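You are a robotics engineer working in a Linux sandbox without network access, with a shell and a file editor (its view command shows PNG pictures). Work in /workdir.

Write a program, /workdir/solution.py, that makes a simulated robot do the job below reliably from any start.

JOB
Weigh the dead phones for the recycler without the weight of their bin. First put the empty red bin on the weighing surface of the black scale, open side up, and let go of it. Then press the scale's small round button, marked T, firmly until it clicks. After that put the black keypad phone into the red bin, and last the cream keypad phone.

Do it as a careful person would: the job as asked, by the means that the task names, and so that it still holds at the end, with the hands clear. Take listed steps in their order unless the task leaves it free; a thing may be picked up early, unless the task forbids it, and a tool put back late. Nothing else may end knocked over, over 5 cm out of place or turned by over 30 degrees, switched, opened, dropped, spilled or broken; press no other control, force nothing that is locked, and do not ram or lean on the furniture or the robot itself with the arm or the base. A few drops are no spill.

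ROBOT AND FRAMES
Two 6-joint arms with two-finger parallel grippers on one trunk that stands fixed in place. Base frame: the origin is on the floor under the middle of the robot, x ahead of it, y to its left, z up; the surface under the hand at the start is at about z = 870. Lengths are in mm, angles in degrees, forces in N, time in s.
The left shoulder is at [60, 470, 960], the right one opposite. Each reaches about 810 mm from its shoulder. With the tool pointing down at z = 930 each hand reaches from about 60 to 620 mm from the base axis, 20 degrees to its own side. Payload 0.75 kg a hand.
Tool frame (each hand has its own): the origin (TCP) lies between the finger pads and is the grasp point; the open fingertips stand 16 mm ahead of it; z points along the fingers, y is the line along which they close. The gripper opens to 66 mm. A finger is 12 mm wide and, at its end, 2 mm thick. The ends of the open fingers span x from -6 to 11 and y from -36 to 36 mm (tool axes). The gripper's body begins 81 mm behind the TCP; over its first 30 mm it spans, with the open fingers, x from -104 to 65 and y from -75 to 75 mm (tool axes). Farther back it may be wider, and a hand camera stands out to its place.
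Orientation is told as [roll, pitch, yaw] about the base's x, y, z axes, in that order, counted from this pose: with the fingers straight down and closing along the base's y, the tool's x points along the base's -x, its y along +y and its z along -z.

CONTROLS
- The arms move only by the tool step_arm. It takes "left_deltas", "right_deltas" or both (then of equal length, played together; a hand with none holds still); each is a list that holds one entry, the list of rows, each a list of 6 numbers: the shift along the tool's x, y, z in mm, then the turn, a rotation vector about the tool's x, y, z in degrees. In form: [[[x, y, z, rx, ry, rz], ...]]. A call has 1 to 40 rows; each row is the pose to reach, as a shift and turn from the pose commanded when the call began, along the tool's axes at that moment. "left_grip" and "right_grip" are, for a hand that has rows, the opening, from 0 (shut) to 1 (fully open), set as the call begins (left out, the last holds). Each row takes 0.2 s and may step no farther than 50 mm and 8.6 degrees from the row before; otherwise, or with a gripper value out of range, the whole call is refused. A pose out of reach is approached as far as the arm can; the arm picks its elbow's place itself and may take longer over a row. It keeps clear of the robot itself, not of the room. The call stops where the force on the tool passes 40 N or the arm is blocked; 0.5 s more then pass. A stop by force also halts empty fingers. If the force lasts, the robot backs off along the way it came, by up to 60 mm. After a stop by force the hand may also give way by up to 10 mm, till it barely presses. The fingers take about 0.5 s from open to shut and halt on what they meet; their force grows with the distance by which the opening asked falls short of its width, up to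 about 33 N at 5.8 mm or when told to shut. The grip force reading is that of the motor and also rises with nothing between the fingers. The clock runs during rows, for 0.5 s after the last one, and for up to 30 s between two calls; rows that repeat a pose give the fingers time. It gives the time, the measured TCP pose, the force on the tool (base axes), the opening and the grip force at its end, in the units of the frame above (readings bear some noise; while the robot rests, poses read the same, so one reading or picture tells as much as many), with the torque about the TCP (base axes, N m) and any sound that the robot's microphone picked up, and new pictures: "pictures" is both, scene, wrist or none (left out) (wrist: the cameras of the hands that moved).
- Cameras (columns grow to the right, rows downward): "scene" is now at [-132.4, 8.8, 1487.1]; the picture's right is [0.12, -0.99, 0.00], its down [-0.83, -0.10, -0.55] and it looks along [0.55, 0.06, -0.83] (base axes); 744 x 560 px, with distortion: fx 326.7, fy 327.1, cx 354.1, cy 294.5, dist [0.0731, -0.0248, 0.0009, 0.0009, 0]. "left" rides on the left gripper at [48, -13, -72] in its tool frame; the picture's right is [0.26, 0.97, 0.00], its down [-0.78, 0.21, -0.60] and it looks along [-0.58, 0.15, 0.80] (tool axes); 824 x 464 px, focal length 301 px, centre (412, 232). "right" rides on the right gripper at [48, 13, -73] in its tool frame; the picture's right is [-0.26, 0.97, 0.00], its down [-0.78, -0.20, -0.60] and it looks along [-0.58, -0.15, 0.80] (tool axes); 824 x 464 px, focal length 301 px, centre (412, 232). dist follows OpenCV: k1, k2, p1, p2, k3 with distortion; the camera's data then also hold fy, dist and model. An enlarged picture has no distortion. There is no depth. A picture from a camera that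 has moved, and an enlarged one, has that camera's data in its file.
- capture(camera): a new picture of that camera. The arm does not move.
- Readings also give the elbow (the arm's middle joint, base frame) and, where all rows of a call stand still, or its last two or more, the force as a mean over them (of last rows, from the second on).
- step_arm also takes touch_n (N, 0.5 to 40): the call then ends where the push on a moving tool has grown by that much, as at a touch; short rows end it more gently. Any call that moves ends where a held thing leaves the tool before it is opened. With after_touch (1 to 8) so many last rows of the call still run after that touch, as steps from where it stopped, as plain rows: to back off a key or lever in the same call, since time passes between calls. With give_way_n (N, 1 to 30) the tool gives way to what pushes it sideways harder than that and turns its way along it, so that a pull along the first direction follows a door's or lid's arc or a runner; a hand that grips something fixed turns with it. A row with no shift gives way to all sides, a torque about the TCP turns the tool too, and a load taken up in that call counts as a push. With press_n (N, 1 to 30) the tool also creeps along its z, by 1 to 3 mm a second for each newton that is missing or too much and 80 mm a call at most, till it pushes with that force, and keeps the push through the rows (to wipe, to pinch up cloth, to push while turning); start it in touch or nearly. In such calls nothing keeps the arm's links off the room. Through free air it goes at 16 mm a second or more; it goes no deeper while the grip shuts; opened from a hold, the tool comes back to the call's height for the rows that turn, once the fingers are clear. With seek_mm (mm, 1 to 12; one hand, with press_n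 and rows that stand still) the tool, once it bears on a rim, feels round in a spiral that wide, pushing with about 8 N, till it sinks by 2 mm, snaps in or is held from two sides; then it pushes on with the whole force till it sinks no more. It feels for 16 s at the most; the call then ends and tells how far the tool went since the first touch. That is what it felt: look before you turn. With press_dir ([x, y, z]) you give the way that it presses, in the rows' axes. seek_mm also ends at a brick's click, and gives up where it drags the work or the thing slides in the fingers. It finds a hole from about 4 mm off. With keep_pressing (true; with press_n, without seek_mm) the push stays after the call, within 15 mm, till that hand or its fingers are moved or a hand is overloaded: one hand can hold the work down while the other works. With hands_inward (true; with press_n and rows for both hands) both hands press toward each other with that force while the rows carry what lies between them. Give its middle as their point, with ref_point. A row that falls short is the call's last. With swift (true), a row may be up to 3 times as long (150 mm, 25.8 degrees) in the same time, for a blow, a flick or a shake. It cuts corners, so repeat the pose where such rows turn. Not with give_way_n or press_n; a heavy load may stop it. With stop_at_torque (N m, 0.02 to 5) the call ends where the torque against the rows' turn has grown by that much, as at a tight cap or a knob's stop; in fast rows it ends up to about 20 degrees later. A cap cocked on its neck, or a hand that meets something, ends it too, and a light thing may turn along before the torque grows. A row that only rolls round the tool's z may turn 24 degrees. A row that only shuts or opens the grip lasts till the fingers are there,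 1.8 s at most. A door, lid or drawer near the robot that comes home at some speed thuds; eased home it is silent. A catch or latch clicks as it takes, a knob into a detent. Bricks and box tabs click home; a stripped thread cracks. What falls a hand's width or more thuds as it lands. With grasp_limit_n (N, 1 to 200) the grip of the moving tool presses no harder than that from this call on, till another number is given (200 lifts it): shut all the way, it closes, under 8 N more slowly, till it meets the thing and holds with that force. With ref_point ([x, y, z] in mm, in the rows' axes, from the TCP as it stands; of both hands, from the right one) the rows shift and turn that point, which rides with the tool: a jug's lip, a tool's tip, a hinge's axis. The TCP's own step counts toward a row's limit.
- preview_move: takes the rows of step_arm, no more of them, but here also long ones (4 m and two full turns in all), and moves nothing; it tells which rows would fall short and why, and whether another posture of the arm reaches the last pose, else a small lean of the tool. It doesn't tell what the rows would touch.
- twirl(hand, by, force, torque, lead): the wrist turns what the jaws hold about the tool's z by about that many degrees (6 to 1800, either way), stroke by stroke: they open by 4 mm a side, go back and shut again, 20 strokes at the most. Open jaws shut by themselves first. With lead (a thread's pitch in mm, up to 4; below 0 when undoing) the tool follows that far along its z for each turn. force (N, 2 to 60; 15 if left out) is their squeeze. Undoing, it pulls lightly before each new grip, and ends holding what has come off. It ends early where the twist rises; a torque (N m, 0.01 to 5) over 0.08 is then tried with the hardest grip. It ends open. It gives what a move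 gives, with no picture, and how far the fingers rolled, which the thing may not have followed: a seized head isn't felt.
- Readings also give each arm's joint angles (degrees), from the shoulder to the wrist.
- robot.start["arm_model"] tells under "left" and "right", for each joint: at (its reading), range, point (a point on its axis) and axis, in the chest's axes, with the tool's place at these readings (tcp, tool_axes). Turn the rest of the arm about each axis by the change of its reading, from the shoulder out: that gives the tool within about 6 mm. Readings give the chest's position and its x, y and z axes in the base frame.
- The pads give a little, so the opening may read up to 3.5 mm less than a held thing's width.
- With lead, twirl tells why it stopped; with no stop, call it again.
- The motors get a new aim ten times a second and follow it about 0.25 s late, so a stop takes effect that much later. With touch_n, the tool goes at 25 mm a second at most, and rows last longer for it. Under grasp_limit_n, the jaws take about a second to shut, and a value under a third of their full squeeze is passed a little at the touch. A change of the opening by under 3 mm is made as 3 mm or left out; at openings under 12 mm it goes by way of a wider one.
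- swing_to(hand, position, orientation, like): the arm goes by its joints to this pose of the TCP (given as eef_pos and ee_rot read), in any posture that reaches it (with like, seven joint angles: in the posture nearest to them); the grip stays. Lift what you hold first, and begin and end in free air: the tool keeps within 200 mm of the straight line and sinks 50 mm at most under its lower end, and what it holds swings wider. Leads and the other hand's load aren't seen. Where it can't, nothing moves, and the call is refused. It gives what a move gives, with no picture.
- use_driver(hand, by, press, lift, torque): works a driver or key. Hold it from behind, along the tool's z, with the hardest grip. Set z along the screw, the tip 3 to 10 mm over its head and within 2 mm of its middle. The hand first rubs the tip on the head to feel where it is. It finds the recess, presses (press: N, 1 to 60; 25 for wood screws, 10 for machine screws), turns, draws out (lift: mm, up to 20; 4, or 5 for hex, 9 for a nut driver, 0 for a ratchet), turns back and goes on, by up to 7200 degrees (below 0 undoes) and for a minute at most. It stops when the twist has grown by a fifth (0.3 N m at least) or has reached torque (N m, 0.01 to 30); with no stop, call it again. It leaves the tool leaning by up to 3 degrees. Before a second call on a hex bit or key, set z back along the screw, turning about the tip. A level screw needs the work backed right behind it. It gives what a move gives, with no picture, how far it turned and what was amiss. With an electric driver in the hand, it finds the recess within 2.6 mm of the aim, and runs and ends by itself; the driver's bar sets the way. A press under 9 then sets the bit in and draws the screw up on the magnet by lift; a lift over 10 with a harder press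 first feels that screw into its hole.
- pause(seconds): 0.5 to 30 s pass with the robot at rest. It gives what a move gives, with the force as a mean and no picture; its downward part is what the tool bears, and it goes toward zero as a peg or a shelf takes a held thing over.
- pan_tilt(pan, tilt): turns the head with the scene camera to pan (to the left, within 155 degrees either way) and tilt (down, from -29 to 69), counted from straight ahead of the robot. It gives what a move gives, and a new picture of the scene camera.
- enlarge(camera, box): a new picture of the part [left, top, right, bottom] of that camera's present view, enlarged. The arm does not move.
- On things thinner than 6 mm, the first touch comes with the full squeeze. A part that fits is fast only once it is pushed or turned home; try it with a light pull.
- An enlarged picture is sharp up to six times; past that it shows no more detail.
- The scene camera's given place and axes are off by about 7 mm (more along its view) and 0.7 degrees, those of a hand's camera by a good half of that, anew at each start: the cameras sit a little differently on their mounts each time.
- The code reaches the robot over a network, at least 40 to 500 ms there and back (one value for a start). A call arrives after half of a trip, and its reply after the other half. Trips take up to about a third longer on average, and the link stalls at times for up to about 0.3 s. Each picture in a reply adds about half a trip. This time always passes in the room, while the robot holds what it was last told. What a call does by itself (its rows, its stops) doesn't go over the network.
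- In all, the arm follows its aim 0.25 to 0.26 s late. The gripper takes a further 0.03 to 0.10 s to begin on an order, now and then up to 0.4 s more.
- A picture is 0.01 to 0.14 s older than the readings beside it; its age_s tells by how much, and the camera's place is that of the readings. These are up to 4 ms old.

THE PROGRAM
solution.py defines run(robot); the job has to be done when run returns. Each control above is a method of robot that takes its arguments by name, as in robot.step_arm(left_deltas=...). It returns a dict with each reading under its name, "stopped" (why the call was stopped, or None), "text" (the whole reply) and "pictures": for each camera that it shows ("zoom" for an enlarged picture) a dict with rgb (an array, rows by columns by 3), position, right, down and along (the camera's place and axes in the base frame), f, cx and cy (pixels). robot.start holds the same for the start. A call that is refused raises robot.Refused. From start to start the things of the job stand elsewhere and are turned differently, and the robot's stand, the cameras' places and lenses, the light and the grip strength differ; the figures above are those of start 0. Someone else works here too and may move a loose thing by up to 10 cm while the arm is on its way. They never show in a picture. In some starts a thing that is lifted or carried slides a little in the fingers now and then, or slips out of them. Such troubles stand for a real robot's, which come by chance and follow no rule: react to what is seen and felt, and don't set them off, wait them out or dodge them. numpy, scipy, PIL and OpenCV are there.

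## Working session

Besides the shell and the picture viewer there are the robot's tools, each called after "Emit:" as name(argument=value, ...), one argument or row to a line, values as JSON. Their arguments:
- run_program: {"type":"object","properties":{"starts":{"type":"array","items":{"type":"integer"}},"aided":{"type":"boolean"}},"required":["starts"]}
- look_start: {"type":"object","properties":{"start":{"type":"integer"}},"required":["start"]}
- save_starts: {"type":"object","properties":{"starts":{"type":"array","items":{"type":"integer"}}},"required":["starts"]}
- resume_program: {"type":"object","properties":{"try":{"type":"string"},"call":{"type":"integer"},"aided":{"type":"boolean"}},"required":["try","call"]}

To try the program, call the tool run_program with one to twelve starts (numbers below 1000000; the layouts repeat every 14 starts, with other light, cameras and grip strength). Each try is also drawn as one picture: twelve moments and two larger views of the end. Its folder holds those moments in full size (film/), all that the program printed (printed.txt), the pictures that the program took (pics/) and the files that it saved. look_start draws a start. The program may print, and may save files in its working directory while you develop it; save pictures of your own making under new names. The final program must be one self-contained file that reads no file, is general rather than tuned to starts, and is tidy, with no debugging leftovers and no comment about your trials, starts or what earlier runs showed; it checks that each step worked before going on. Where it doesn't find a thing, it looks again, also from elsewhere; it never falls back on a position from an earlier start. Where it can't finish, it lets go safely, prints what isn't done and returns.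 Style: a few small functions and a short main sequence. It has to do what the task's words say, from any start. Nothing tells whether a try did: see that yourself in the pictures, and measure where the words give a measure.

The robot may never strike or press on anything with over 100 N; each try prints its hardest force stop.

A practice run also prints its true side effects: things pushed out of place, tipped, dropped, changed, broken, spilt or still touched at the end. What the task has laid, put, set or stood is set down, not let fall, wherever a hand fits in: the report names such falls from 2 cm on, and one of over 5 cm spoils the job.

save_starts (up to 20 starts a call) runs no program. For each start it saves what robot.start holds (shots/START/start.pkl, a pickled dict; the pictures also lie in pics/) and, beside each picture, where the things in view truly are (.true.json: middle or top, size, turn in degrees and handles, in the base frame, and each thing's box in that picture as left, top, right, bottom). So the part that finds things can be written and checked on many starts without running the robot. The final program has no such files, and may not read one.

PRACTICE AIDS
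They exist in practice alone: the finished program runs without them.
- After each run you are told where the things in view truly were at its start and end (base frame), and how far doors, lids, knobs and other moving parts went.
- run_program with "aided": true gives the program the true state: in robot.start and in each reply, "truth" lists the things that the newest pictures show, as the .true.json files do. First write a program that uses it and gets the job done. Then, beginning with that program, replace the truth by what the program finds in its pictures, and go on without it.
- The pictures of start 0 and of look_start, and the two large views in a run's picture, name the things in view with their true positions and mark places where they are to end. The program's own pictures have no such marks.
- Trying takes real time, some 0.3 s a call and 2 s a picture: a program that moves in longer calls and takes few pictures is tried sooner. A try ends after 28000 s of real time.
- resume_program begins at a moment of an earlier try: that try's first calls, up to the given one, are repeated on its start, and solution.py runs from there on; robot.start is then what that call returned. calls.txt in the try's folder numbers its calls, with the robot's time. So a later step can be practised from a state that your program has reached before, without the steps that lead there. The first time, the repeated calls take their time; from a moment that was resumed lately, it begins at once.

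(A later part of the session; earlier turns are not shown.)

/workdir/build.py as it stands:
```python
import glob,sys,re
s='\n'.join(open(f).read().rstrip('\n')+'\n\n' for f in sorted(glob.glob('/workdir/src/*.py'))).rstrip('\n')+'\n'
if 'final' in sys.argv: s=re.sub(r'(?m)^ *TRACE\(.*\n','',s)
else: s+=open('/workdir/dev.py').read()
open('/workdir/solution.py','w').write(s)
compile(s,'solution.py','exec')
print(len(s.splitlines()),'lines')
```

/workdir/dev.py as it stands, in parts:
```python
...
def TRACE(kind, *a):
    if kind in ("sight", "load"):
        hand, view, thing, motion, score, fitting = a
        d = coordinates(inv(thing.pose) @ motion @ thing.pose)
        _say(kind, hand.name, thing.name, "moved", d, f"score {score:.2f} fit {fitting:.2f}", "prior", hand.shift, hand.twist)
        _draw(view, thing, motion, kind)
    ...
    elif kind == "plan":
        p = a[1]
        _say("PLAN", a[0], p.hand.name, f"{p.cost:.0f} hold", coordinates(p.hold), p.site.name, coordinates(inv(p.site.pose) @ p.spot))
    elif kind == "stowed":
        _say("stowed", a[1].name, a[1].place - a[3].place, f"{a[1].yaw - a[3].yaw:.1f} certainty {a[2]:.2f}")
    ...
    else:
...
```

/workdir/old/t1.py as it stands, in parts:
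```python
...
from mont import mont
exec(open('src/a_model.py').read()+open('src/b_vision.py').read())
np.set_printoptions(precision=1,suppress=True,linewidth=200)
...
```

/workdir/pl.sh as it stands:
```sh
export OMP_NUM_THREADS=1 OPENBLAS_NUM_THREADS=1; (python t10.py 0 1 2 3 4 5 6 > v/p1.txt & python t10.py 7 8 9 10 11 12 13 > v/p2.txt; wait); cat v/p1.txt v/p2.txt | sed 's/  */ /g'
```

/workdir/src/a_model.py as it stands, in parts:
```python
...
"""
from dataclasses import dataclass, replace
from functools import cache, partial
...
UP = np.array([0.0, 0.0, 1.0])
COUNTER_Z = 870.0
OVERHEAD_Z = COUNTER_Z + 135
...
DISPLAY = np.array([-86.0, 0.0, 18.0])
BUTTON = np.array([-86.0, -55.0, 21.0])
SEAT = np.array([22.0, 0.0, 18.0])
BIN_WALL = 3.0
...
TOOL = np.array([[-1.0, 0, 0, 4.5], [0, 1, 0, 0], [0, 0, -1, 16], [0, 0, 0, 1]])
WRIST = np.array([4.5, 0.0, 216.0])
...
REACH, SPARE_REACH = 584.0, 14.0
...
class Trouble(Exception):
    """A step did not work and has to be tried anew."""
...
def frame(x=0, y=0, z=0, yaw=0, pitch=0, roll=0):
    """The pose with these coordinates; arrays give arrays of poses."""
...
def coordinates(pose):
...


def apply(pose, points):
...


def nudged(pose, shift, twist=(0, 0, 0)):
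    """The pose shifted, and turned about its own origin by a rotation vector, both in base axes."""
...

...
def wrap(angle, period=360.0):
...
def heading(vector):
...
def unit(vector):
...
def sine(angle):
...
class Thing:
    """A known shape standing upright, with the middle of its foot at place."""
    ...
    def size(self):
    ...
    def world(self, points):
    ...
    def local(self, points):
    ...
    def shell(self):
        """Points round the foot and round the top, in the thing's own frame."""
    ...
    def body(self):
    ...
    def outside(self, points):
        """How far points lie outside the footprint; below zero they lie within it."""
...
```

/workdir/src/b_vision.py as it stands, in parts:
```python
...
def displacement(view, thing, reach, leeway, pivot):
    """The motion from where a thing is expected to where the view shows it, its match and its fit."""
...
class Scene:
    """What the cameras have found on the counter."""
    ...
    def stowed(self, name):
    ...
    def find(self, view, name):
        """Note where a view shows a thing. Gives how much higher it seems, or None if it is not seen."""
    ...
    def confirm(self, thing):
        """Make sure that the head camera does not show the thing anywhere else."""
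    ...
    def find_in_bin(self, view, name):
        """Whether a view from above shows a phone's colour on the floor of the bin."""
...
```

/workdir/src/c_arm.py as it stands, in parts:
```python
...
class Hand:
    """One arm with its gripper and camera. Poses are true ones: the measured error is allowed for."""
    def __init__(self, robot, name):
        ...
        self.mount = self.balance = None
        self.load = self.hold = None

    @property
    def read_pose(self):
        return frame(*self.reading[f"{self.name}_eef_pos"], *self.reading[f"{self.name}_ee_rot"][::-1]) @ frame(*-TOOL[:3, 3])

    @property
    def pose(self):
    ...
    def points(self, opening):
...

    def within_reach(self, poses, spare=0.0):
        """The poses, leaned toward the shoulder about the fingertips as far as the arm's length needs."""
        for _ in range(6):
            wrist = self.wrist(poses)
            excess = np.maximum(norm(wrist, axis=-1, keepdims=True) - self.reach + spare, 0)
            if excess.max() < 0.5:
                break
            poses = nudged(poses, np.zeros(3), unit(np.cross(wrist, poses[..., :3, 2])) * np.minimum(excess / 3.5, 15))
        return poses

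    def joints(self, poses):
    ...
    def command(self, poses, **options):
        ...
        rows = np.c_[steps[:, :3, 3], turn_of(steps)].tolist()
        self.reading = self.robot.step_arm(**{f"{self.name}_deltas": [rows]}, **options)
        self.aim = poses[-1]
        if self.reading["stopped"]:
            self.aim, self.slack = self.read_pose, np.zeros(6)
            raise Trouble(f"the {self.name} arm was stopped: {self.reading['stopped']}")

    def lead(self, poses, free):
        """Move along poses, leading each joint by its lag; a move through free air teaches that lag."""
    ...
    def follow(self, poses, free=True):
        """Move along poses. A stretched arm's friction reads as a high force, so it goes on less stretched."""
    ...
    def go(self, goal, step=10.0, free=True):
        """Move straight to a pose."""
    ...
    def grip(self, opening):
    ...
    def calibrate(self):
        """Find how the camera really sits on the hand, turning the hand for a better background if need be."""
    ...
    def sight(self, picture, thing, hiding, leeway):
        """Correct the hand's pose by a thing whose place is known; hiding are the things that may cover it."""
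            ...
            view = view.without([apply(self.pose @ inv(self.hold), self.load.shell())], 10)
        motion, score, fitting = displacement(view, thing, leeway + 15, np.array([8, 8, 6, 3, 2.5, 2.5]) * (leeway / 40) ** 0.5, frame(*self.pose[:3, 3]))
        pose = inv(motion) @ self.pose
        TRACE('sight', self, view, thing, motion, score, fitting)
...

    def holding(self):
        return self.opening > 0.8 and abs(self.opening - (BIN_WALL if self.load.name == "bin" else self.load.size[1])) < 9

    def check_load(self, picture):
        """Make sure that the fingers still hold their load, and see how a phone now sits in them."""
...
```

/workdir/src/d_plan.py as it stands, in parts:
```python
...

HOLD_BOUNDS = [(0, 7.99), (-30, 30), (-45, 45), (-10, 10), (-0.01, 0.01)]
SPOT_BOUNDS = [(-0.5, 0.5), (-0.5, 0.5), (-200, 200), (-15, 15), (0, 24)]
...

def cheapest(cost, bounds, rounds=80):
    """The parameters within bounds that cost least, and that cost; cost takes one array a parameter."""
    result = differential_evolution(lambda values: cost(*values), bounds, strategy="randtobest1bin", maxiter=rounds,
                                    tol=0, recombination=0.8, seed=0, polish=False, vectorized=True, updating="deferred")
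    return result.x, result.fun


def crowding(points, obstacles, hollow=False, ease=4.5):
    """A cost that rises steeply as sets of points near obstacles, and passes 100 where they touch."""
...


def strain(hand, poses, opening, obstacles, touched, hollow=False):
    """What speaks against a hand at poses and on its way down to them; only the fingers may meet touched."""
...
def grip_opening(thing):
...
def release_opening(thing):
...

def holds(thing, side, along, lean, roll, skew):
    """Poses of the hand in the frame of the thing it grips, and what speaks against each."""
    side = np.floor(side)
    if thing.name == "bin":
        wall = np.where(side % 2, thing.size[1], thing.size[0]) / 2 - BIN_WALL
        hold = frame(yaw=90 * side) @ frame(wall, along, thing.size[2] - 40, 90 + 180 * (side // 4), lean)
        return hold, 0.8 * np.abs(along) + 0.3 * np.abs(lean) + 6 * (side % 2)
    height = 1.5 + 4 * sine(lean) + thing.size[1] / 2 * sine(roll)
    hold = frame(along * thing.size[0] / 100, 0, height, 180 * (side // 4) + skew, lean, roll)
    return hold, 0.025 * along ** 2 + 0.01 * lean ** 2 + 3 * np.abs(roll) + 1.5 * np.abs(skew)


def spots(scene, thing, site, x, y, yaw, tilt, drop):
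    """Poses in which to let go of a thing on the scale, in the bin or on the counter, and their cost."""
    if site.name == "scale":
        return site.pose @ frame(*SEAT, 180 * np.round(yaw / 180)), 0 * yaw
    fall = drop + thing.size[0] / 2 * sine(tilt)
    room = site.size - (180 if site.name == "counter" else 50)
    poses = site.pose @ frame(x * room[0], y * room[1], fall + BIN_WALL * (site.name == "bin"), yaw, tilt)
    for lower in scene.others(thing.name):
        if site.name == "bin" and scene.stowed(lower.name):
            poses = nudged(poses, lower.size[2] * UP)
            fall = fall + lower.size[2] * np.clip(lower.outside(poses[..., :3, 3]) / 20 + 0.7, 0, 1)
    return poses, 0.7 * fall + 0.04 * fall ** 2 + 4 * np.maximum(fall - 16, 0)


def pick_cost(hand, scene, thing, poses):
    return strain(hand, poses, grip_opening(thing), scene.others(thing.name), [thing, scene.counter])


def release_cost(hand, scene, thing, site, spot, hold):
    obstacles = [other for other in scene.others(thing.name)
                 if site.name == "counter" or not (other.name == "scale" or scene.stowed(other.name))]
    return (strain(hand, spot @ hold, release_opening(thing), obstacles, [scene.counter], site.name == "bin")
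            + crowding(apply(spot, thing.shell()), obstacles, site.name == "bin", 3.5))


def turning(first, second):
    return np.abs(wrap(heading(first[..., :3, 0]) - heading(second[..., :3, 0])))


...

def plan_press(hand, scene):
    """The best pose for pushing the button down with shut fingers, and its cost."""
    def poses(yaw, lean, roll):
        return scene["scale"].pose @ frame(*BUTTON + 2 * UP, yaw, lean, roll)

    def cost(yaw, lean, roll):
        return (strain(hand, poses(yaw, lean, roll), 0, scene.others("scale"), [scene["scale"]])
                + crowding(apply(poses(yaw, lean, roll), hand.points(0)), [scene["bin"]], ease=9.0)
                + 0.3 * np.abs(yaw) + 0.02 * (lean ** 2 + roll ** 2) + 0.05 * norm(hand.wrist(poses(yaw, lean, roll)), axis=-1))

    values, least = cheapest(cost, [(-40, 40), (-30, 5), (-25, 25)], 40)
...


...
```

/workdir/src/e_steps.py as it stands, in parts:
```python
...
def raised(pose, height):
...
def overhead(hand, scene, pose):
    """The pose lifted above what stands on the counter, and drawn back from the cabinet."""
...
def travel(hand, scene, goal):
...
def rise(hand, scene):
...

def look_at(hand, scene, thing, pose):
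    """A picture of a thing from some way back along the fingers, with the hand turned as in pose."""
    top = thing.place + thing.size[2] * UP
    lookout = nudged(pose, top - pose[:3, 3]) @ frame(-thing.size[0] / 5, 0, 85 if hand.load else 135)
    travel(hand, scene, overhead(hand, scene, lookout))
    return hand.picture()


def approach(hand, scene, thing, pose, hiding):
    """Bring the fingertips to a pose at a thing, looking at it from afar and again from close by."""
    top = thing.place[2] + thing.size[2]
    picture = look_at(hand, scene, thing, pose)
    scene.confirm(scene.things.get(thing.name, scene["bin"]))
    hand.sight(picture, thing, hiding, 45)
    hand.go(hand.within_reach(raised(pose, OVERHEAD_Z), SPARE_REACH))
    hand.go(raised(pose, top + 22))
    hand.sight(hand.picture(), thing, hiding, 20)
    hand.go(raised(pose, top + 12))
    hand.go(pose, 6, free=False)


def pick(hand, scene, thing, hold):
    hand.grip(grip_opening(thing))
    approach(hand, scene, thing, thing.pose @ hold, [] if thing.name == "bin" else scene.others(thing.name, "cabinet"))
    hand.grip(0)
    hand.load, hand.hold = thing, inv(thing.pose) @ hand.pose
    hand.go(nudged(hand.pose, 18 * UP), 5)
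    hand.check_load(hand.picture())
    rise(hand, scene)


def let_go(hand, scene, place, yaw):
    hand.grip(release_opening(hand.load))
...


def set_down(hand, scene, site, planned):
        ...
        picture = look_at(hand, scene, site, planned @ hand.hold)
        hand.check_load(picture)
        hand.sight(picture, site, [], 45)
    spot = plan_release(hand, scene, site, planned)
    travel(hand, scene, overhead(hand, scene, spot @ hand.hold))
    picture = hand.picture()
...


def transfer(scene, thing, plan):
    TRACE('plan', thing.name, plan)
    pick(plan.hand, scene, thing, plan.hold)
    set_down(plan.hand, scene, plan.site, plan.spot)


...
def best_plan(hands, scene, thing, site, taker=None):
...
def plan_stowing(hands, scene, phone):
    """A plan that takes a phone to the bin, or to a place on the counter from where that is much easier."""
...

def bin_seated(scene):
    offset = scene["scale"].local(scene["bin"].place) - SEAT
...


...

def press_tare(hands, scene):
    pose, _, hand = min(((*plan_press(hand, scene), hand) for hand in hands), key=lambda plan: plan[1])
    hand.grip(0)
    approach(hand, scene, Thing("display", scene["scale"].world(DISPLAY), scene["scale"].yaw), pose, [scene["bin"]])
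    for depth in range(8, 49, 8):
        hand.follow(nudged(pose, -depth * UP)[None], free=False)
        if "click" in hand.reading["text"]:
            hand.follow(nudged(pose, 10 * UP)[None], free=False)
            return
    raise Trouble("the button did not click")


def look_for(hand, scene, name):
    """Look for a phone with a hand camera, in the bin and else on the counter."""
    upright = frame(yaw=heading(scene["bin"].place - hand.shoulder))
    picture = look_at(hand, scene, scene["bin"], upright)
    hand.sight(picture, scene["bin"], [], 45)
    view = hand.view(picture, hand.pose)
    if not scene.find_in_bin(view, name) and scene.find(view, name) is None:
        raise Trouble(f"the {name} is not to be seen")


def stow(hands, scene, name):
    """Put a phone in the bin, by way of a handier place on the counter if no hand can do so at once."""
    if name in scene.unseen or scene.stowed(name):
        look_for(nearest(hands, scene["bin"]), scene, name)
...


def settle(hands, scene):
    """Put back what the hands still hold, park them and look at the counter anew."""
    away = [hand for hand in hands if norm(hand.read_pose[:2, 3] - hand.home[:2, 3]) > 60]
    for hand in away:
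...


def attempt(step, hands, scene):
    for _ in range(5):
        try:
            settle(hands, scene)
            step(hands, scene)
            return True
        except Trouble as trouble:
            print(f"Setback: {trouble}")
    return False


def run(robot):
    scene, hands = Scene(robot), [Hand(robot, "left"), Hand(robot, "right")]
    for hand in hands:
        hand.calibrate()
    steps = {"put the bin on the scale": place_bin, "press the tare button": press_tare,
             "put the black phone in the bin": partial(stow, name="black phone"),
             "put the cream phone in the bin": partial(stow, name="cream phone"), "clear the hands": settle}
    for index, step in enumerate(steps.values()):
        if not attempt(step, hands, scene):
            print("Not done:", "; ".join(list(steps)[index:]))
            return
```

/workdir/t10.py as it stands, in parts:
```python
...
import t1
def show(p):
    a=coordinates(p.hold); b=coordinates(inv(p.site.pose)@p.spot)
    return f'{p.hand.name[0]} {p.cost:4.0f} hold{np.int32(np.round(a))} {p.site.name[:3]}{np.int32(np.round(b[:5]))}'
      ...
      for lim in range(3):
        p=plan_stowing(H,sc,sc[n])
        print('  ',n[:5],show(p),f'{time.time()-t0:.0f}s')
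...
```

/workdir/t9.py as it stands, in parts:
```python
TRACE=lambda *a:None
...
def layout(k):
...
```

```bash
cd /workdir && python - <<'EOF'
import re
def sub(path, old, new, count=1):
    s=open(path).read()
    assert old in s, (path, old)
    open(path,'w').write(s.replace(old,new,count))

# ---- arm
c='src/c_arm.py'
sub(c,'''        self.load = self.hold = None

''','''        self.load = self.hold = None
        self.clicked = False

''')
sub(c,'''        return frame(*self.reading[f"{self.name}_eef_pos"], *self.reading[f"{self.name}_ee_rot"][::-1]) @ frame(*-TOOL[:3, 3])
''','''        place, angles = self.reading[f"{self.name}_eef_pos"], self.reading[f"{self.name}_ee_rot"]
        return frame(*place, *angles[::-1]) @ frame(*-TOOL[:3, 3])
''')
sub(c,'''    def within_reach(self, poses, spare=0.0):
        """The poses, leaned toward the shoulder about the fingertips as far as the arm's length needs."""
        for _ in range(6):
            wrist = self.wrist(poses)
            excess = np.maximum(norm(wrist, axis=-1, keepdims=True) - self.reach + spare, 0)
            if excess.max() < 0.5:
                break
            poses = nudged(poses, np.zeros(3), unit(np.cross(wrist, poses[..., :3, 2])) * np.minimum(excess / 3.5, 15))
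        return poses
''','''    def within_reach(self, poses, spare=0.0, ahead=0.0):
        """The poses, leaned as far as the arm's length needs about a point so far ahead of the fingertips."""
        pivot = frame(z=-ahead)
        for _ in range(6):
            wrist = self.wrist(poses)
            excess = np.maximum(norm(wrist, axis=-1, keepdims=True) - self.reach + spare, 0)
            if excess.max() < 0.5:
                break
            lean = np.minimum(62 * excess / (WRIST[2] + ahead), 15)
            poses = nudged(poses @ pivot, np.zeros(3), unit(np.cross(wrist, poses[..., :3, 2])) * lean) @ inv(pivot)
        return poses
''')
sub(c,'''        self.reading = self.robot.step_arm(**{f"{self.name}_deltas": [rows]}, **options)
        self.aim = poses[-1]
''','''        try:
            self.reading = self.robot.step_arm(**{f"{self.name}_deltas": [rows]}, **options)
        except self.robot.Refused as refusal:
            raise Trouble(f"a move of the {self.name} arm was refused: {refusal}") from refusal
        self.aim = poses[-1]
        self.clicked |= "click" in self.reading["text"]
''')
sub(c,'''        motion, score, fitting = displacement(view, thing, leeway + 15, np.array([8, 8, 6, 3, 2.5, 2.5]) * (leeway / 40) ** 0.5, frame(*self.pose[:3, 3]))
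''','''        likely = np.array([8, 8, 6, 3, 2.5, 2.5]) * (leeway / 40) ** 0.5
        motion, score, fitting = displacement(view, thing, leeway + 15, likely, frame(*self.pose[:3, 3]))
''')
sub(c,'''        return self.opening > 0.8 and abs(self.opening - (BIN_WALL if self.load.name == "bin" else self.load.size[1])) < 9
''','''        width = BIN_WALL if self.load.name == "bin" else self.load.size[1]
        return self.opening > 0.8 and abs(self.opening - width) < 9
''')

# ---- plan
d='src/d_plan.py'
s=open(d).read()
a=s.index('HOLD_BOUNDS'); b=s.index('def cheapest')
s=s[:a]+'''# Side, place along it, lean, roll and skew of a grip.
HOLD_BOUNDS = [(0, 7.99), (-30, 30), (-45, 45), (-8, 8), (-20, 20)]


@dataclass
class Plan:
    """Which hand takes a thing at which pose, how it then holds it, and at which spot of which site it leaves it."""
    hand: Hand
    grasp: np.ndarray
    hold: np.ndarray
    site: Thing
    spot: np.ndarray
    cost: float


'''+s[b:]
a=s.index('def holds'); b=s.index('def plan_press')
s=s[:a]+'''def holds(thing, side, along, lean, roll, skew):
    """The poses into which the closing fingers turn a thing, the hand's poses in its frame, and their cost."""
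    side = np.floor(side)
    if thing.name == "bin":
        wall = np.where(side % 2, thing.size[1], thing.size[0]) / 2 - BIN_WALL
        hold = frame(yaw=90 * side) @ frame(wall, along, thing.size[2] - 40, 90 + 180 * (side // 4), lean)
        return thing.pose[None], hold, 0.8 * np.abs(along) + 0.3 * np.abs(lean) + 6 * (side % 2)
    place, height = along * thing.size[0] / 100, 1.5 + 4 * sine(lean) + thing.size[1] / 2 * sine(roll)
    return (thing.pose @ frame(place, yaw=skew) @ frame(-place), frame(place, 0, height, 180 * (side // 4), lean, roll),
            0.025 * along ** 2 + 0.01 * lean ** 2 + 3 * np.abs(roll) + 1.5 * np.abs(skew))


def spot_bounds(site, middle=np.zeros(6), leeway=(300, 300, 200)):
    """The ranges of x, y, yaw, tilt and drop for spots on a site, within leeway of given coordinates."""
    room = np.r_[(site.size[:2] - (180 if site.name == "counter" else 50)) / 2, 360]
    middle = np.clip(middle[[0, 1, 3]], -room, room)
    return [*zip(np.maximum(middle - leeway, -room), np.minimum(middle + leeway, room)), (-15, 15), (0, 24)]


def spots(scene, thing, site, x, y, yaw, tilt, drop):
    """Poses in which to let go of a thing on the scale, in the bin or on the counter, and their cost."""
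    if site.name == "scale":
        return site.pose @ frame(*SEAT, 180 * np.round(yaw / 180)), 0 * yaw
    fall = drop + thing.size[0] / 2 * sine(tilt)
    poses = site.pose @ frame(x, y, fall + BIN_WALL * (site.name == "bin"), yaw, tilt)
    for lower in scene.others(thing.name):
        if site.name == "bin" and scene.stowed(lower.name):
            poses = nudged(poses, lower.size[2] * UP)
            fall = fall + lower.size[2] * np.clip(lower.outside(poses[..., :3, 3]) / 20 + 0.7, 0, 1)
    return poses, 0.7 * fall + 0.04 * fall ** 2 + 4 * np.maximum(fall - 16, 0)


def pick_cost(hand, scene, thing, poses):
    return strain(hand, poses, grip_opening(thing), scene.others(thing.name), [thing, scene.counter])


def release_cost(hand, scene, thing, site, spot, hold):
    obstacles = [other for other in scene.others(thing.name)
                 if site.name == "counter" or not (other.name == "scale" or scene.stowed(other.name))]
    return (strain(hand, spot @ hold, release_opening(thing), obstacles, [scene.counter], site.name == "bin")
            + crowding(apply(spot, thing.shell()), obstacles, site.name == "bin", 3.5))


def turning(first, second):
    return np.abs(wrap(heading(first[..., :3, 0]) - heading(second[..., :3, 0])))


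def plan_transfer(hand, scene, thing, site, taker=None):
    """The best way for a hand to take a thing to a site, from where the taker, if any, can take it on."""
    others = scene.others(thing.name)

    def cost(*values):
        turned, hold, awkward = holds(thing, *values[:5])
        spot, untidy = spots(scene, thing, site, *values[5:10])
        total = (awkward + pick_cost(hand, scene, thing, turned @ hold) + 0.03 * turning(turned, spot)
                 + np.maximum(crowding(apply(turned, thing.shell()), others) - crowding(thing.body(), others), 0)
                 + untidy + release_cost(hand, scene, thing, site, spot, hold))
        if taker:
            flat = spots(scene, thing, site, *values[5:8], 0, 0)[0]
            _, hold, awkward = holds(thing, 0, 0, values[10], 0, 0)
            total += 5 * awkward + pick_cost(taker, scene, thing, flat @ hold)
            total += crowding(apply(flat, thing.shell()), others, ease=10.0)
        return total

    values, least = cheapest(cost, HOLD_BOUNDS + spot_bounds(site) + [(-25, 25)] * bool(taker))
    turned, hold, _ = holds(thing, *values[:5, None])
    return Plan(hand, (turned @ hold)[0], hold[0], site, spots(scene, thing, site, *values[5:10])[0], least)


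def plan_release(hand, scene, site, planned):
    """The best spot near the planned one for what the hand holds, as it really holds it."""
    def cost(*values):
        spot, untidy = spots(scene, hand.load, site, *values)
        return (untidy + release_cost(hand, scene, hand.load, site, spot, hand.hold)
                + 0.2 * (turning(planned, spot) + norm((spot - planned)[..., :2, 3], axis=-1)))

    values, least = cheapest(cost, spot_bounds(site, coordinates(inv(site.pose) @ planned), (60, 60, 45)), 40)
    TRACE('release', values, least)
    if least > 180:
        raise Trouble(f"there is no room to set the {hand.load.name} down")
    return spots(scene, hand.load, site, *values)[0]


'''+s[b:]
open(d,'w').write(s)
sub(d,'''        return (strain(hand, poses(yaw, lean, roll), 0, scene.others("scale"), [scene["scale"]])
                + crowding(apply(poses(yaw, lean, roll), hand.points(0)), [scene["bin"]], ease=9.0)
                + 0.3 * np.abs(yaw) + 0.02 * (lean ** 2 + roll ** 2) + 0.05 * norm(hand.wrist(poses(yaw, lean, roll)), axis=-1))
''','''        pose = poses(yaw, lean, roll)
        return (strain(hand, pose, 0, scene.others("scale"), [scene["scale"]])
                + crowding(apply(pose, hand.points(0)), [scene["bin"]], ease=9.0)
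                + 0.3 * np.abs(yaw) + 0.02 * (lean ** 2 + roll ** 2) + 0.05 * norm(hand.wrist(pose), axis=-1))
''')
sub(d,'frame(*BUTTON + 2 * UP, yaw, lean, roll)','frame(*BUTTON + 4 * UP, yaw, lean, roll)')
sub(d,'''    result = differential_evolution(lambda values: cost(*values), bounds, strategy="randtobest1bin", maxiter=rounds,
                                    tol=0, recombination=0.8, seed=0, polish=False, vectorized=True, updating="deferred")
''','''    result = differential_evolution(lambda values: cost(*values), bounds, strategy="randtobest1bin",
                                    maxiter=rounds, tol=0, recombination=0.8, seed=0, polish=False,
                                    vectorized=True, updating="deferred")
''')
EOF
cat > t19.py <<'EOF'
from t9 import *
import t1, sys
from scipy.optimize import differential_evolution as de
cases=[(0,'r','counter'),(3,'r','counter'),(4,'r','counter'),(10,'r','bin'),(8,'r','binc'),(12,'r','bin'),(3,'r','bin')]
opts=eval(sys.argv[1])
for o in opts:
  print(o)
  for k,h,site in cases:
    sc,H=layout(k); sc.things['bin']=Thing('bin',sc['scale'].world(SEAT),sc['scale'].yaw); out=[]; t0=time.time()
    for seed in range(3):
        def ch(cost,bounds,rounds=80):
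            r=de(lambda v:cost(*v),bounds,tol=0,seed=seed,polish=False,vectorized=True,updating='deferred',**o); return r.x,r.fun
        t1.cheapest=ch
        th=sc['cream phone' if site=='binc' else 'black phone']
        p=plan_transfer(H[1],sc,th,sc.counter if site=='counter' else sc['bin'],H[0] if site=='counter' else None)
        out.append(int(p.cost))
    print('  ',k,site,out,f'{(time.time()-t0)/3:.1f}s',flush=True)
EOF
export OMP_NUM_THREADS=1 OPENBLAS_NUM_THREADS=1
(python t19.py "[dict(strategy='randtobest1bin',maxiter=80,recombination=0.8),dict(strategy='randtobest1bin',maxiter=120,recombination=0.9,popsize=25)]" > v/p1.txt 2>&1 & python t19.py "[dict(strategy='best1bin',maxiter=80,recombination=0.9,popsize=25),dict(strategy='currenttobest1bin',maxiter=160,recombination=0.9,popsize=12,mutation=(0.4,0.8))]" > v/p2.txt 2>&1; wait); cat v/p1.txt v/p2.txt
```

```text
{'strategy': 'randtobest1bin', 'maxiter': 80, 'recombination': 0.8}
   0 counter [59, 61, 61] 4.9s
   3 counter [114, 38, 121] 5.3s
   4 counter [83, 83, 83] 4.6s
   10 bin [45, 44, 42] 2.9s
   8 binc [45, 46, 46] 2.9s
   12 bin [73, 72, 113] 2.9s
   3 bin [90, 92, 86] 2.9s
{'strategy': 'randtobest1bin', 'maxiter': 120, 'recombination': 0.9, 'popsize': 25}
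   0 counter [58, 58, 58] 10.4s
   3 counter [114, 114, 115] 10.8s
   4 counter [83, 83, 82] 10.8s
   10 bin [41, 41, 41] 7.4s
   8 binc [40, 45, 45] 6.2s
   12 bin [70, 67, 67] 5.9s
   3 bin [76, 82, 76] 5.8s
{'strategy': 'best1bin', 'maxiter': 80, 'recombination': 0.9, 'popsize': 25}
   0 counter [59, 58, 59] 7.4s
   3 counter [98, 99, 114] 7.9s
   4 counter [83, 83, 83] 7.0s
   10 bin [62, 41, 50] 4.9s
   8 binc [40, 45, 40] 4.9s
   12 bin [73, 67, 67] 5.0s
   3 bin [77, 82, 78] 4.8s
{'strategy': 'currenttobest1bin', 'maxiter': 160, 'recombination': 0.9, 'popsize': 12, 'mutation': (0.4, 0.8)}
   0 counter [60, 60, 60] 5.9s
   3 counter [113, 117, 115] 5.8s
   4 counter [82, 82, 193] 6.2s
   10 bin [40, 49, 40] 4.1s
   8 binc [45, 45, 40] 3.8s
   12 bin [70, 66, 66] 4.1s
   3 bin [76, 76, 76] 3.9s
```

```bash
cd /workdir && python - <<'EOF'
def sub(path, old, new, count=1):
    s=open(path).read()
    assert old in s, (path, old)
    open(path,'w').write(s.replace(old,new,count))
d='src/d_plan.py'
s=open(d).read()
a=s.index('def cheapest'); b=s.index('def crowding')
s=s[:a]+'''def cheapest(cost, bounds, rounds, tries=1):
    """The parameters within bounds that cost least, and that cost; cost takes one array a parameter."""
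    results = []
    for seed in range(tries):
        results.append(differential_evolution(
            lambda values: cost(*values), bounds, strategy="currenttobest1bin", maxiter=rounds, popsize=13, tol=0,
            mutation=(0.4, 0.9), recombination=0.85, seed=seed, polish=False, vectorized=True, updating="deferred"))
        if not 35 < results[-1].fun < 300:
            break
    best = min(results, key=lambda result: result.fun)
    return best.x, best.fun


'''+s[b:]
open(d,'w').write(s)
sub(d,'* bool(taker))','* bool(taker), 110, 3)')

e='src/e_steps.py'
s=open(e).read()
a=s.index('def look_at'); b=s.index('def let_go')
s=s[:a]+'''def look_at(hand, scene, thing, pose):
    """A picture of a thing from some way back along the fingers, with the hand turned as in pose."""
    back = 85 if hand.load else 135
    lookout = nudged(pose, thing.place + thing.size[2] * UP - pose[:3, 3]) @ frame(-thing.size[0] / 5, 0, back)
    travel(hand, scene, overhead(hand, scene, hand.within_reach(lookout, SPARE_REACH, back)))
    return hand.picture()


def approach(hand, scene, thing, pose, hiding):
    """Bring the fingertips to a pose at a thing, looking at it from afar and again from close by."""
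    top = thing.place[2] + thing.size[2]
    picture = look_at(hand, scene, thing, pose)
    scene.confirm(scene.things.get(thing.name, scene["bin"]))
    hand.sight(picture, thing, hiding, 45)
    hand.go(hand.within_reach(raised(pose, OVERHEAD_Z), SPARE_REACH))
    hand.go(raised(pose, top + 22))
    hand.sight(hand.picture(), thing, hiding, 20)
    hand.go(raised(pose, top + 12))
    hand.go(pose, 6, free=False)


def pick(hand, scene, thing, plan):
    hand.grip(grip_opening(thing))
    approach(hand, scene, thing, plan.grasp, [] if thing.name == "bin" else scene.others(thing.name, "cabinet"))
    hand.grip(0)
    hand.load, hand.hold = thing, plan.hold @ inv(plan.grasp) @ hand.pose
    hand.go(nudged(hand.pose, 18 * UP), 5, free=False)
    hand.check_load(hand.picture())
    rise(hand, scene)


'''+s[b:]
open(e,'w').write(s)
sub(e,'pick(plan.hand, scene, thing, plan.hold)','pick(plan.hand, scene, thing, plan)')
sub(e,'''    hand.check_load(picture)
    if site.name == "bin":
        hand.sight(picture, site, [], 20)
''','''    hand.check_load(picture)
    if site.name == "bin":
        hand.sight(picture, site, [], 20)
''')
s=open(e).read()
a=s.index('def press_tare'); b=s.index('def stow(')
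s=s[:a]+'''def press_tare(hands, scene):
    pose, _, hand = min(((*plan_press(hand, scene), hand) for hand in hands), key=lambda plan: plan[1])
    hand.grip(0)
    hand.clicked = False
    approach(hand, scene, Thing("display", scene["scale"].world(DISPLAY), scene["scale"].yaw), pose, [scene["bin"]])
    for depth in range(10, 51, 8):
        hand.follow(nudged(pose, -depth * UP)[None], free=False)
        if hand.clicked:
            hand.follow(nudged(pose, 10 * UP)[None], free=False)
            return
    raise Trouble("the button did not click")


def look_for(hand, scene, name):
    """Look for a phone with a hand camera, in the bin and else on the counter, from up to three sides."""
    for turn in (0, 35, -35):
        picture = look_at(hand, scene, scene["bin"], frame(yaw=heading(scene["bin"].place - hand.shoulder) + turn))
        hand.sight(picture, scene["bin"], [], 45)
        view = hand.view(picture, hand.pose)
        if scene.find_in_bin(view, name) or scene.find(view, name) is not None:
            return
    raise Trouble(f"the {name} is not to be seen")


'''+s[b:]
a=s.index('def attempt')
s=s[:a]+'''def attempt(step, hands, scene):
    for _ in range(5):
        try:
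            settle(hands, scene)
            step(hands, scene)
            return True
        except Trouble as trouble:
            print(f"Setback: {trouble}")
    return False


def give_up(hands, scene):
    """Put back what the hands hold or, failing that, lower it where it is until it rests and let go."""
    if not attempt(settle, hands, scene):
        for hand in filter(lambda hand: hand.load, hands):
            with suppress(Trouble):
                hand.go(raised(hand.pose, COUNTER_Z + hand.hold[2, 3]), 3, free=False)
            with suppress(Trouble):
                hand.grip(release_opening(hand.load))
                rise(hand, scene)


def run(robot):
    scene, hands = Scene(robot), [Hand(robot, "left"), Hand(robot, "right")]
    for hand in hands:
        hand.calibrate()
    steps = {"put the bin on the scale": place_bin, "press the tare button": press_tare,
             "put the black phone in the bin": partial(stow, name="black phone"),
             "put the cream phone in the bin": partial(stow, name="cream phone"), "clear the hands": settle}
    for index, step in enumerate(steps.values()):
        if not attempt(step, hands, scene):
            give_up(hands, scene)
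            print("Not done:", "; ".join(list(steps)[index:]))
            return
'''
open(e,'w').write(s)
sub('src/a_model.py','from dataclasses','from contextlib import suppress\nfrom dataclasses')
sub('dev.py','''f"{p.cost:.0f} hold", coordinates(p.hold),''','''f"{p.cost:.0f} hold", coordinates(p.hold), "grasp", coordinates(p.grasp),''')
sub('t10.py',"a=coordinates(p.hold);","a=np.r_[coordinates(p.hold),wrap(heading((p.grasp@inv(p.hold))[:,0])-yaw0[0])];")
sub('t10.py',"def show","yaw0=[0]\ndef show")
sub('t10.py',"        p=plan_stowing(H,sc,sc[n])","        p=plan_stowing(H,sc,sc[n]); yaw0[0]=sc[n].yaw")
EOF
sh pl.sh
```

```text
0
 (direct, relay, onward) [101 59 14]
 black r 60 hold[ 6 0 4 0 43 0 -20] cou[-200 151 1 -129 -1] 39s
 black l 15 hold[ -5 0 2 180 8 0 0] bin[ -2 26 10 -90 0] 51s
 cream r 28 hold[ 5 0 3 0 -24 0 0] bin[ 7 -2 22 61 -6] 58s
1
 black r 75 hold[ 2 0 5 180 -36 3 0] bin[ 11 4 19 -121 -2] 10s
 cream r 32 hold[ 5 0 3 0 -22 0 0] bin[ 18 -2 27 56 -13] 13s
2
 black r 32 hold[10 0 2 0 -5 -1 0] bin[ -2 -22 12 90 -9] 3s
 cream r 3 hold[ -1 0 2 180 9 0 0] bin[ 0 -30 17 90 0] 6s
3
 (direct, relay, onward) [76 38 12]
 black r 39 hold[-15 0 4 180 38 0 0] cou[-200 156 4 52 -4] 37s
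 black l 12 hold[6 0 2 0 7 0 0] bin[ 0 25 8 89 -5] 50s
 cream l 2 hold[ 1 0 2 180 -6 0 0] bin[ 0 28 17 90 0] 62s
4
 (direct, relay, onward) [102 82 19]
 black r 82 hold[ 5 0 7 180 36 -8 19] cou[-200 148 5 48 -6] 40s
 black l 20 hold[ -5 0 2 180 -6 0 0] bin[ 4 22 10 131 8] 54s
 cream l 46 hold[ 9 0 5 180 -22 -7 0] bin[ 0 16 22 -180 -7] 73s
5
 (direct, relay, onward) [138 42 5]
 black r 43 hold[-18 0 4 180 39 0 0] cou[-200 155 5 53 -4] 28s
 black l 5 hold[ 0 0 2 0 -1 0 0] bin[ 0 -1 3 23 0] 31s
 cream l 2 hold[ 0 0 2 180 -2 0 0] bin[ -1 -2 17 157 0] 42s
6
 black r 18 hold[ 6 0 3 180 -20 0 0] bin[ 4 -12 9 -104 -6] 3s
 cream r 8 hold[ 5 0 2 180 -12 0 0] bin[ -3 -21 18 -167 -1] 5s
7
 (direct, relay, onward) [240 93 37]
 black r 93 hold[ 0 0 2 180 4 0 0] cou[-107 -190 1 139 -1] 44s
 black l 38 hold[ 0 0 3 180 -28 0 0] bin[ 0 -2 14 90 -11] 63s
 cream l 19 hold[ 9 0 2 0 11 0 0] bin[ 5 -19 17 -180 0] 75s
8
 black r 35 hold[ 18 0 3 180 -27 0 0] bin[ 0 15 12 -90 -10] 10s
 cream r 35 hold[-13 0 2 180 13 0 8] bin[-1 10 17 92 0] 28s
9
 black r 23 hold[ 16 0 3 180 -22 0 0] bin[ 0 7 10 -90 -8] 3s
 cream r 0 hold[ 0 0 2 180 4 0 0] bin[ -2 -17 17 0 0] 6s
10
 black r 41 hold[ 3 0 3 0 -17 0 0] bin[ 10 -12 16 56 -6] 10s
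 cream r 22 hold[ -3 0 3 180 -22 0 0] bin[ 16 -1 24 -123 9] 13s
11
 black r 47 hold[ 1 0 3 180 -20 0 0] bin[ 11 -10 16 -124 3] 10s
 cream r 22 hold[ -1 0 3 0 -22 0 0] bin[14 3 23 59 -7] 13s
12
 black r 67 hold[-19 0 3 180 -19 0 0] bin[ 8 -24 19 -129 15] 10s
 cream r 37 hold[ -6 0 3 180 -22 0 0] bin[ 18 -3 29 -125 15] 20s
13
 (direct, relay, onward) [94 30 45]
 black r 30 hold[ -7 0 4 0 -45 0 0] cou[-200 154 5 56 -5] 26s
 black l 45 hold[ 13 0 2 0 -13 0 0] bin[ 8 15 18 -56 -15] 36s
 cream r 50 hold[ 5 0 3 0 -26 0 0] bin[ 18 -1 32 55 -15] 56s
```

```bash
cd /workdir && python - <<'EOF'
def sub(path, old, new, count=1):
    s=open(path).read()
    assert old in s, (path, old)
    open(path,'w').write(s.replace(old,new,count))
e='src/e_steps.py'
s=open(e).read()
a=s.index('def bin_seated'); b=s.index('def press_tare')
s=s[:a]+'''def bin_seated(scene, slack):
    """Whether the bin stands squarely on the weighing surface, clear of the display and the button."""
    x, y, _ = scene["scale"].local(scene["bin"].place) - SEAT
    return max(-x - 10, x - 18, abs(y) - 18, abs(wrap(scene["bin"].yaw - scene["scale"].yaw, 180)) - 8) < slack


def place_bin(hands, scene, slack=8.0):
    """Put the bin on the scale, unless it already stands there."""
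    if not bin_seated(scene, slack):
        transfer(scene, scene["bin"], best_plan(hands, scene, scene["bin"], scene["scale"]))
        settle(hands, scene)
        TRACE('seat', scene["scale"].local(scene["bin"].place) - SEAT, scene["bin"].yaw - scene["scale"].yaw)
    if not bin_seated(scene, slack):
        raise Trouble("the bin does not stand squarely on the scale")


'''+s[b:]
open(e,'w').write(s)
sub(e,'''def press_tare(hands, scene):
''','''def press_tare(hands, scene):
    place_bin(hands, scene)
''')
sub(e,'''        settle(hands, scene)
        plan = plan_stowing''','''        settle(hands, scene)
        place_bin(hands, scene)
        plan = plan_stowing''')
sub(e,'''    away = [hand for''','''    for hand in filter(lambda hand: hand.mount is None, hands):
        hand.calibrate()
    away = [hand for''')
sub(e,'''    for hand in hands:
        hand.calibrate()
    steps = {"put the bin on the scale": place_bin, "press the tare button": press_tare,
             "put the black phone in the bin": partial(stow, name="black phone"),
             "put the cream phone in the bin": partial(stow, name="cream phone"), "clear the hands": settle}
''','''    steps = {"put the bin on the scale": partial(place_bin, slack=0.0),
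             "press the tare button": press_tare,
             "put the black phone in the bin": partial(stow, name="black phone"),
             "put the cream phone in the bin": partial(stow, name="cream phone"),
             "leave the bin on the scale with the hands clear": place_bin}
''')
EOF
python build.py
```

```text
1172 lines
```

Emit:
run_program(
  starts=[28,32,29,31],
)

```text
start 28: the program ran to its end; ended at 353 s after 125 calls; force stops 0; side effects: none; picture: runs/009_start28/film.png
truly, at the start (base frame, mm): scrap bin middle [340.0, 244.0, 915.0], turned -154.0 degrees; parts scale pan top [473.0, 34.0, 888.0], turned -83.0 degrees; parts scale tare button middle [376.0, -33.0, 889.0], slid to -0.0 (shut 0.0, open 2.0); black keypad phone middle [653.0, -164.0, 877.0], turned -173.0 degrees; cream keypad phone middle [446.0, -137.0, 876.0], turned 48.0 degrees; rubber stamp middle [322.0, -205.0, 909.0], turned 99.0 degrees; parts scale middle [455.0, 32.0, 879.0], turned -83.0 degrees
truly, at the end (base frame, mm): scrap bin middle [486.0, 40.0, 933.0], turned -85.0 degrees; parts scale pan top [473.0, 34.0, 888.0], turned -83.0 degrees; parts scale tare button middle [376.0, -33.0, 889.0], slid to -0.0 (shut 0.0, open 2.0); black keypad phone middle [484.0, 64.0, 899.0], turned -130.0 degrees; cream keypad phone middle [500.0, 42.0, 912.0], turned -28.0 degrees; rubber stamp middle [322.0, -205.0, 909.0], turned 99.0 degrees
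truly, parts that move: parts scale tare button slides from 0 (shut) to 2 (open) mm: -0 at the start, -0 to 2 on the way, -0 at the end; top left parts cabinet drawer slides from 0 (shut) to 125 (open) mm: 0 at the start, 0 to 0 on the way, 0 at the end; middle left parts cabinet drawer slides from 0 (shut) to 125 (open) mm: 0 at the start, 0 to 0 on the way, 0 at the end; top second parts cabinet drawer slides from 0 (shut) to 125 (open) mm: 0 at the start, 0 to 0 on the way, 0 at the end; middle second parts cabinet drawer slides from 0 (shut) to 125 (open) mm: 0 at the start, 0 to 0 on the way, 0 at the end; bottom left parts cabinet drawer slides from 0 (shut) to 125 (open) mm: 0 at the start, 0 to 0 on the way, 0 at the end; top stock chest drawer slides from 0 (shut) to 445 (open) mm: 0 at the start, 0 to 0 on the way, 0 at the end; bottom second parts cabinet drawer slides from 0 (shut) to 125 (open) mm: 0 at the start, 0 to 0 on the way, 0 at the end

start 32: the program ran to its end; ended at 316 s after 119 calls; force stops 0; side effects: none; picture: runs/009_start32/film.png
truly, at the start (base frame, mm): scrap bin middle [502.0, 250.0, 915.0], turned -153.0 degrees; parts scale pan top [479.0, 38.0, 888.0], turned -89.0 degrees; parts scale tare button middle [375.0, -18.0, 889.0], slid to -0.0 (shut 0.0, open 2.0); black keypad phone middle [554.0, -133.0, 877.0], turned -108.0 degrees; cream keypad phone middle [346.0, -90.0, 876.0], turned 91.0 degrees; rubber stamp middle [303.0, -183.0, 909.0], turned 93.0 degrees; parts scale middle [461.0, 38.0, 879.0], turned -89.0 degrees; top left parts cabinet drawer middle [714.0, 187.0, 1104.0], slid to 0.0 (shut 0.0, open 125.0); top second parts cabinet drawer middle [715.0, 90.0, 1104.0], slid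 to 0.0 (shut 0.0, open 125.0); middle left parts cabinet drawer middle [714.0, 187.0, 1007.0], slid to 0.0 (shut 0.0, open 125.0); top right parts cabinet drawer middle [717.0, -104.0, 1104.0], slid to 0.0 (shut 0.0, open 125.0)
truly, at the end (base frame, mm): scrap bin middle [481.0, 43.0, 933.0], turned -89.0 degrees; parts scale pan top [479.0, 38.0, 888.0], turned -89.0 degrees; parts scale tare button middle [375.0, -18.0, 889.0], slid to -0.0 (shut 0.0, open 2.0); black keypad phone middle [492.0, 42.0, 899.0], turned -32.0 degrees; cream keypad phone middle [495.0, 31.0, 912.0], turned 31.0 degrees; rubber stamp middle [303.0, -183.0, 909.0], turned 93.0 degrees
truly, parts that move: parts scale tare button slides from 0 (shut) to 2 (open) mm: -0 at the start, -0 to 2 on the way, -0 at the end; top left parts cabinet drawer slides from 0 (shut) to 125 (open) mm: 0 at the start, 0 to 0 on the way, 0 at the end; top second parts cabinet drawer slides from 0 (shut) to 125 (open) mm: 0 at the start, 0 to 0 on the way, 0 at the end; middle left parts cabinet drawer slides from 0 (shut) to 125 (open) mm: 0 at the start, 0 to 0 on the way, 0 at the end; top right parts cabinet drawer slides from 0 (shut) to 125 (open) mm: 0 at the start, 0 to 0 on the way, 0 at the end; middle second parts cabinet drawer slides from 0 (shut) to 125 (open) mm: 0 at the start, 0 to 0 on the way, 0 at the end; bottom left parts cabinet drawer slides from 0 (shut) to 125 (open) mm: 0 at the start, 0 to 0 on the way, 0 at the end; top third parts cabinet drawer slides from 0 (shut) to 125 (open) mm: 0 at the start, 0 to 0 on the way, 0 at the end
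Setback: the right arm was stopped: stopped in row 11 (right hand): the held thing left the tool; the commanded pose is now the measured one

start 29: the program ran to its end; ended at 222 s after 101 calls; force stops 0; side effects: none; picture: runs/009_start29/film.png
truly, at the start (base frame, mm): scrap bin middle [509.0, 242.0, 915.0], turned 177.0 degrees; parts scale pan top [482.0, 49.0, 888.0], turned -87.0 degrees; parts scale tare button middle [381.0, -10.0, 889.0], slid to -0.0 (shut 0.0, open 2.0); black keypad phone middle [617.0, -202.0, 877.0], turned 114.0 degrees; cream keypad phone middle [493.0, -150.0, 876.0], turned -54.0 degrees; rubber stamp middle [314.0, -179.0, 909.0], turned 95.0 degrees; parts scale middle [464.0, 48.0, 879.0], turned -87.0 degrees
truly, at the end (base frame, mm): scrap bin middle [487.0, 51.0, 933.0], turned 92.0 degrees; parts scale tare button middle [381.0, -10.0, 889.0], slid to -0.0 (shut 0.0, open 2.0); black keypad phone middle [499.0, 58.0, 899.0], turned 150.0 degrees; cream keypad phone middle [501.0, 52.0, 912.0], turned -31.0 degrees; rubber stamp middle [314.0, -179.0, 909.0], turned 95.0 degrees
truly, parts that move: parts scale tare button slides from 0 (shut) to 2 (open) mm: -0 at the start, -0 to 2 on the way, -0 at the end; top left parts cabinet drawer slides from 0 (shut) to 125 (open) mm: 0 at the start, 0 to 0 on the way, 0 at the end; middle left parts cabinet drawer slides from 0 (shut) to 125 (open) mm: 0 at the start, 0 to 0 on the way, 0 at the end; top second parts cabinet drawer slides from 0 (shut) to 125 (open) mm: 0 at the start, 0 to 0 on the way, 0 at the end; middle second parts cabinet drawer slides from 0 (shut) to 125 (open) mm: 0 at the start, 0 to 0 on the way, 0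 at the end; bottom left parts cabinet drawer slides from 0 (shut) to 125 (open) mm: 0 at the start, 0 to 0 on the way, 0 at the end; bottom second parts cabinet drawer slides from 0 (shut) to 125 (open) mm: 0 at the start, 0 to 0 on the way, 0 at the end; top third parts cabinet drawer slides from 0 (shut) to 125 (open) mm: 0 at the start, 0 to 0 on the way, 0 at the end

start 31: the program ran to its end; ended at 353 s after 139 calls; force stops 0; side effects: none; picture: runs/009_start31/film.png
truly, at the start (base frame, mm): scrap bin middle [365.0, 271.0, 915.0], turned -6.0 degrees; parts scale pan top [475.0, 71.0, 888.0], turned -90.0 degrees; parts scale tare button middle [371.0, 17.0, 889.0], slid to -0.0 (shut 0.0, open 2.0); black keypad phone middle [494.0, -125.0, 877.0], turned 21.0 degrees; cream keypad phone middle [267.0, -34.0, 876.0], turned 10.0 degrees; parts scale middle [457.0, 71.0, 879.0], turned -90.0 degrees; rubber stamp middle [296.0, -148.0, 909.0], turned 92.0 degrees; top left parts cabinet drawer middle [713.0, 203.0, 1104.0], slid to 0.0 (shut 0.0, open 125.0); top second parts cabinet drawer middle [712.0, 106.0, 1104.0], slid to 0.0 (shut 0.0, open 125.0); middle left parts cabinet drawer middle [713.0, 203.0, 1007.0], slid to 0.0 (shut 0.0, open 125.0); middle second parts cabinet drawer middle [712.0, 106.0, 1007.0], slid to 0.0 (shut 0.0, open 125.0)
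truly, at the end (base frame, mm): scrap bin middle [476.0, 65.0, 933.0], turned -90.0 degrees; parts scale pan top [475.0, 71.0, 888.0], turned -90.0 degrees; parts scale tare button middle [371.0, 17.0, 889.0], slid to -0.0 (shut 0.0, open 2.0); black keypad phone middle [476.0, 69.0, 899.0], turned -90.0 degrees; cream keypad phone middle [479.0, 81.0, 912.0], turned 68.0 degrees; rubber stamp middle [296.0, -148.0, 909.0], turned 92.0 degrees
truly, parts that move: parts scale tare button slides from 0 (shut) to 2 (open) mm: -0 at the start, -0 to 2 on the way, -0 at the end; top left parts cabinet drawer slides from 0 (shut) to 125 (open) mm: 0 at the start, 0 to 0 on the way, 0 at the end; top second parts cabinet drawer slides from 0 (shut) to 125 (open) mm: 0 at the start, 0 to 0 on the way, 0 at the end; middle left parts cabinet drawer slides from 0 (shut) to 125 (open) mm: 0 at the start, 0 to 0 on the way, 0 at the end; middle second parts cabinet drawer slides from 0 (shut) to 125 (open) mm: 0 at the start, 0 to 0 on the way, 0 at the end; bottom left parts cabinet drawer slides from 0 (shut) to 125 (open) mm: 0 at the start, 0 to 0 on the way, 0 at the end; bottom second parts cabinet drawer slides from 0 (shut) to 125 (open) mm: 0 at the start, 0 to 0 on the way, 0 at the end; top third parts cabinet drawer slides from 0 (shut) to 125 (open) mm: 0 at the start, 0 to 0 on the way, 0 at the end
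Setback: the bin is not where it was expected
```

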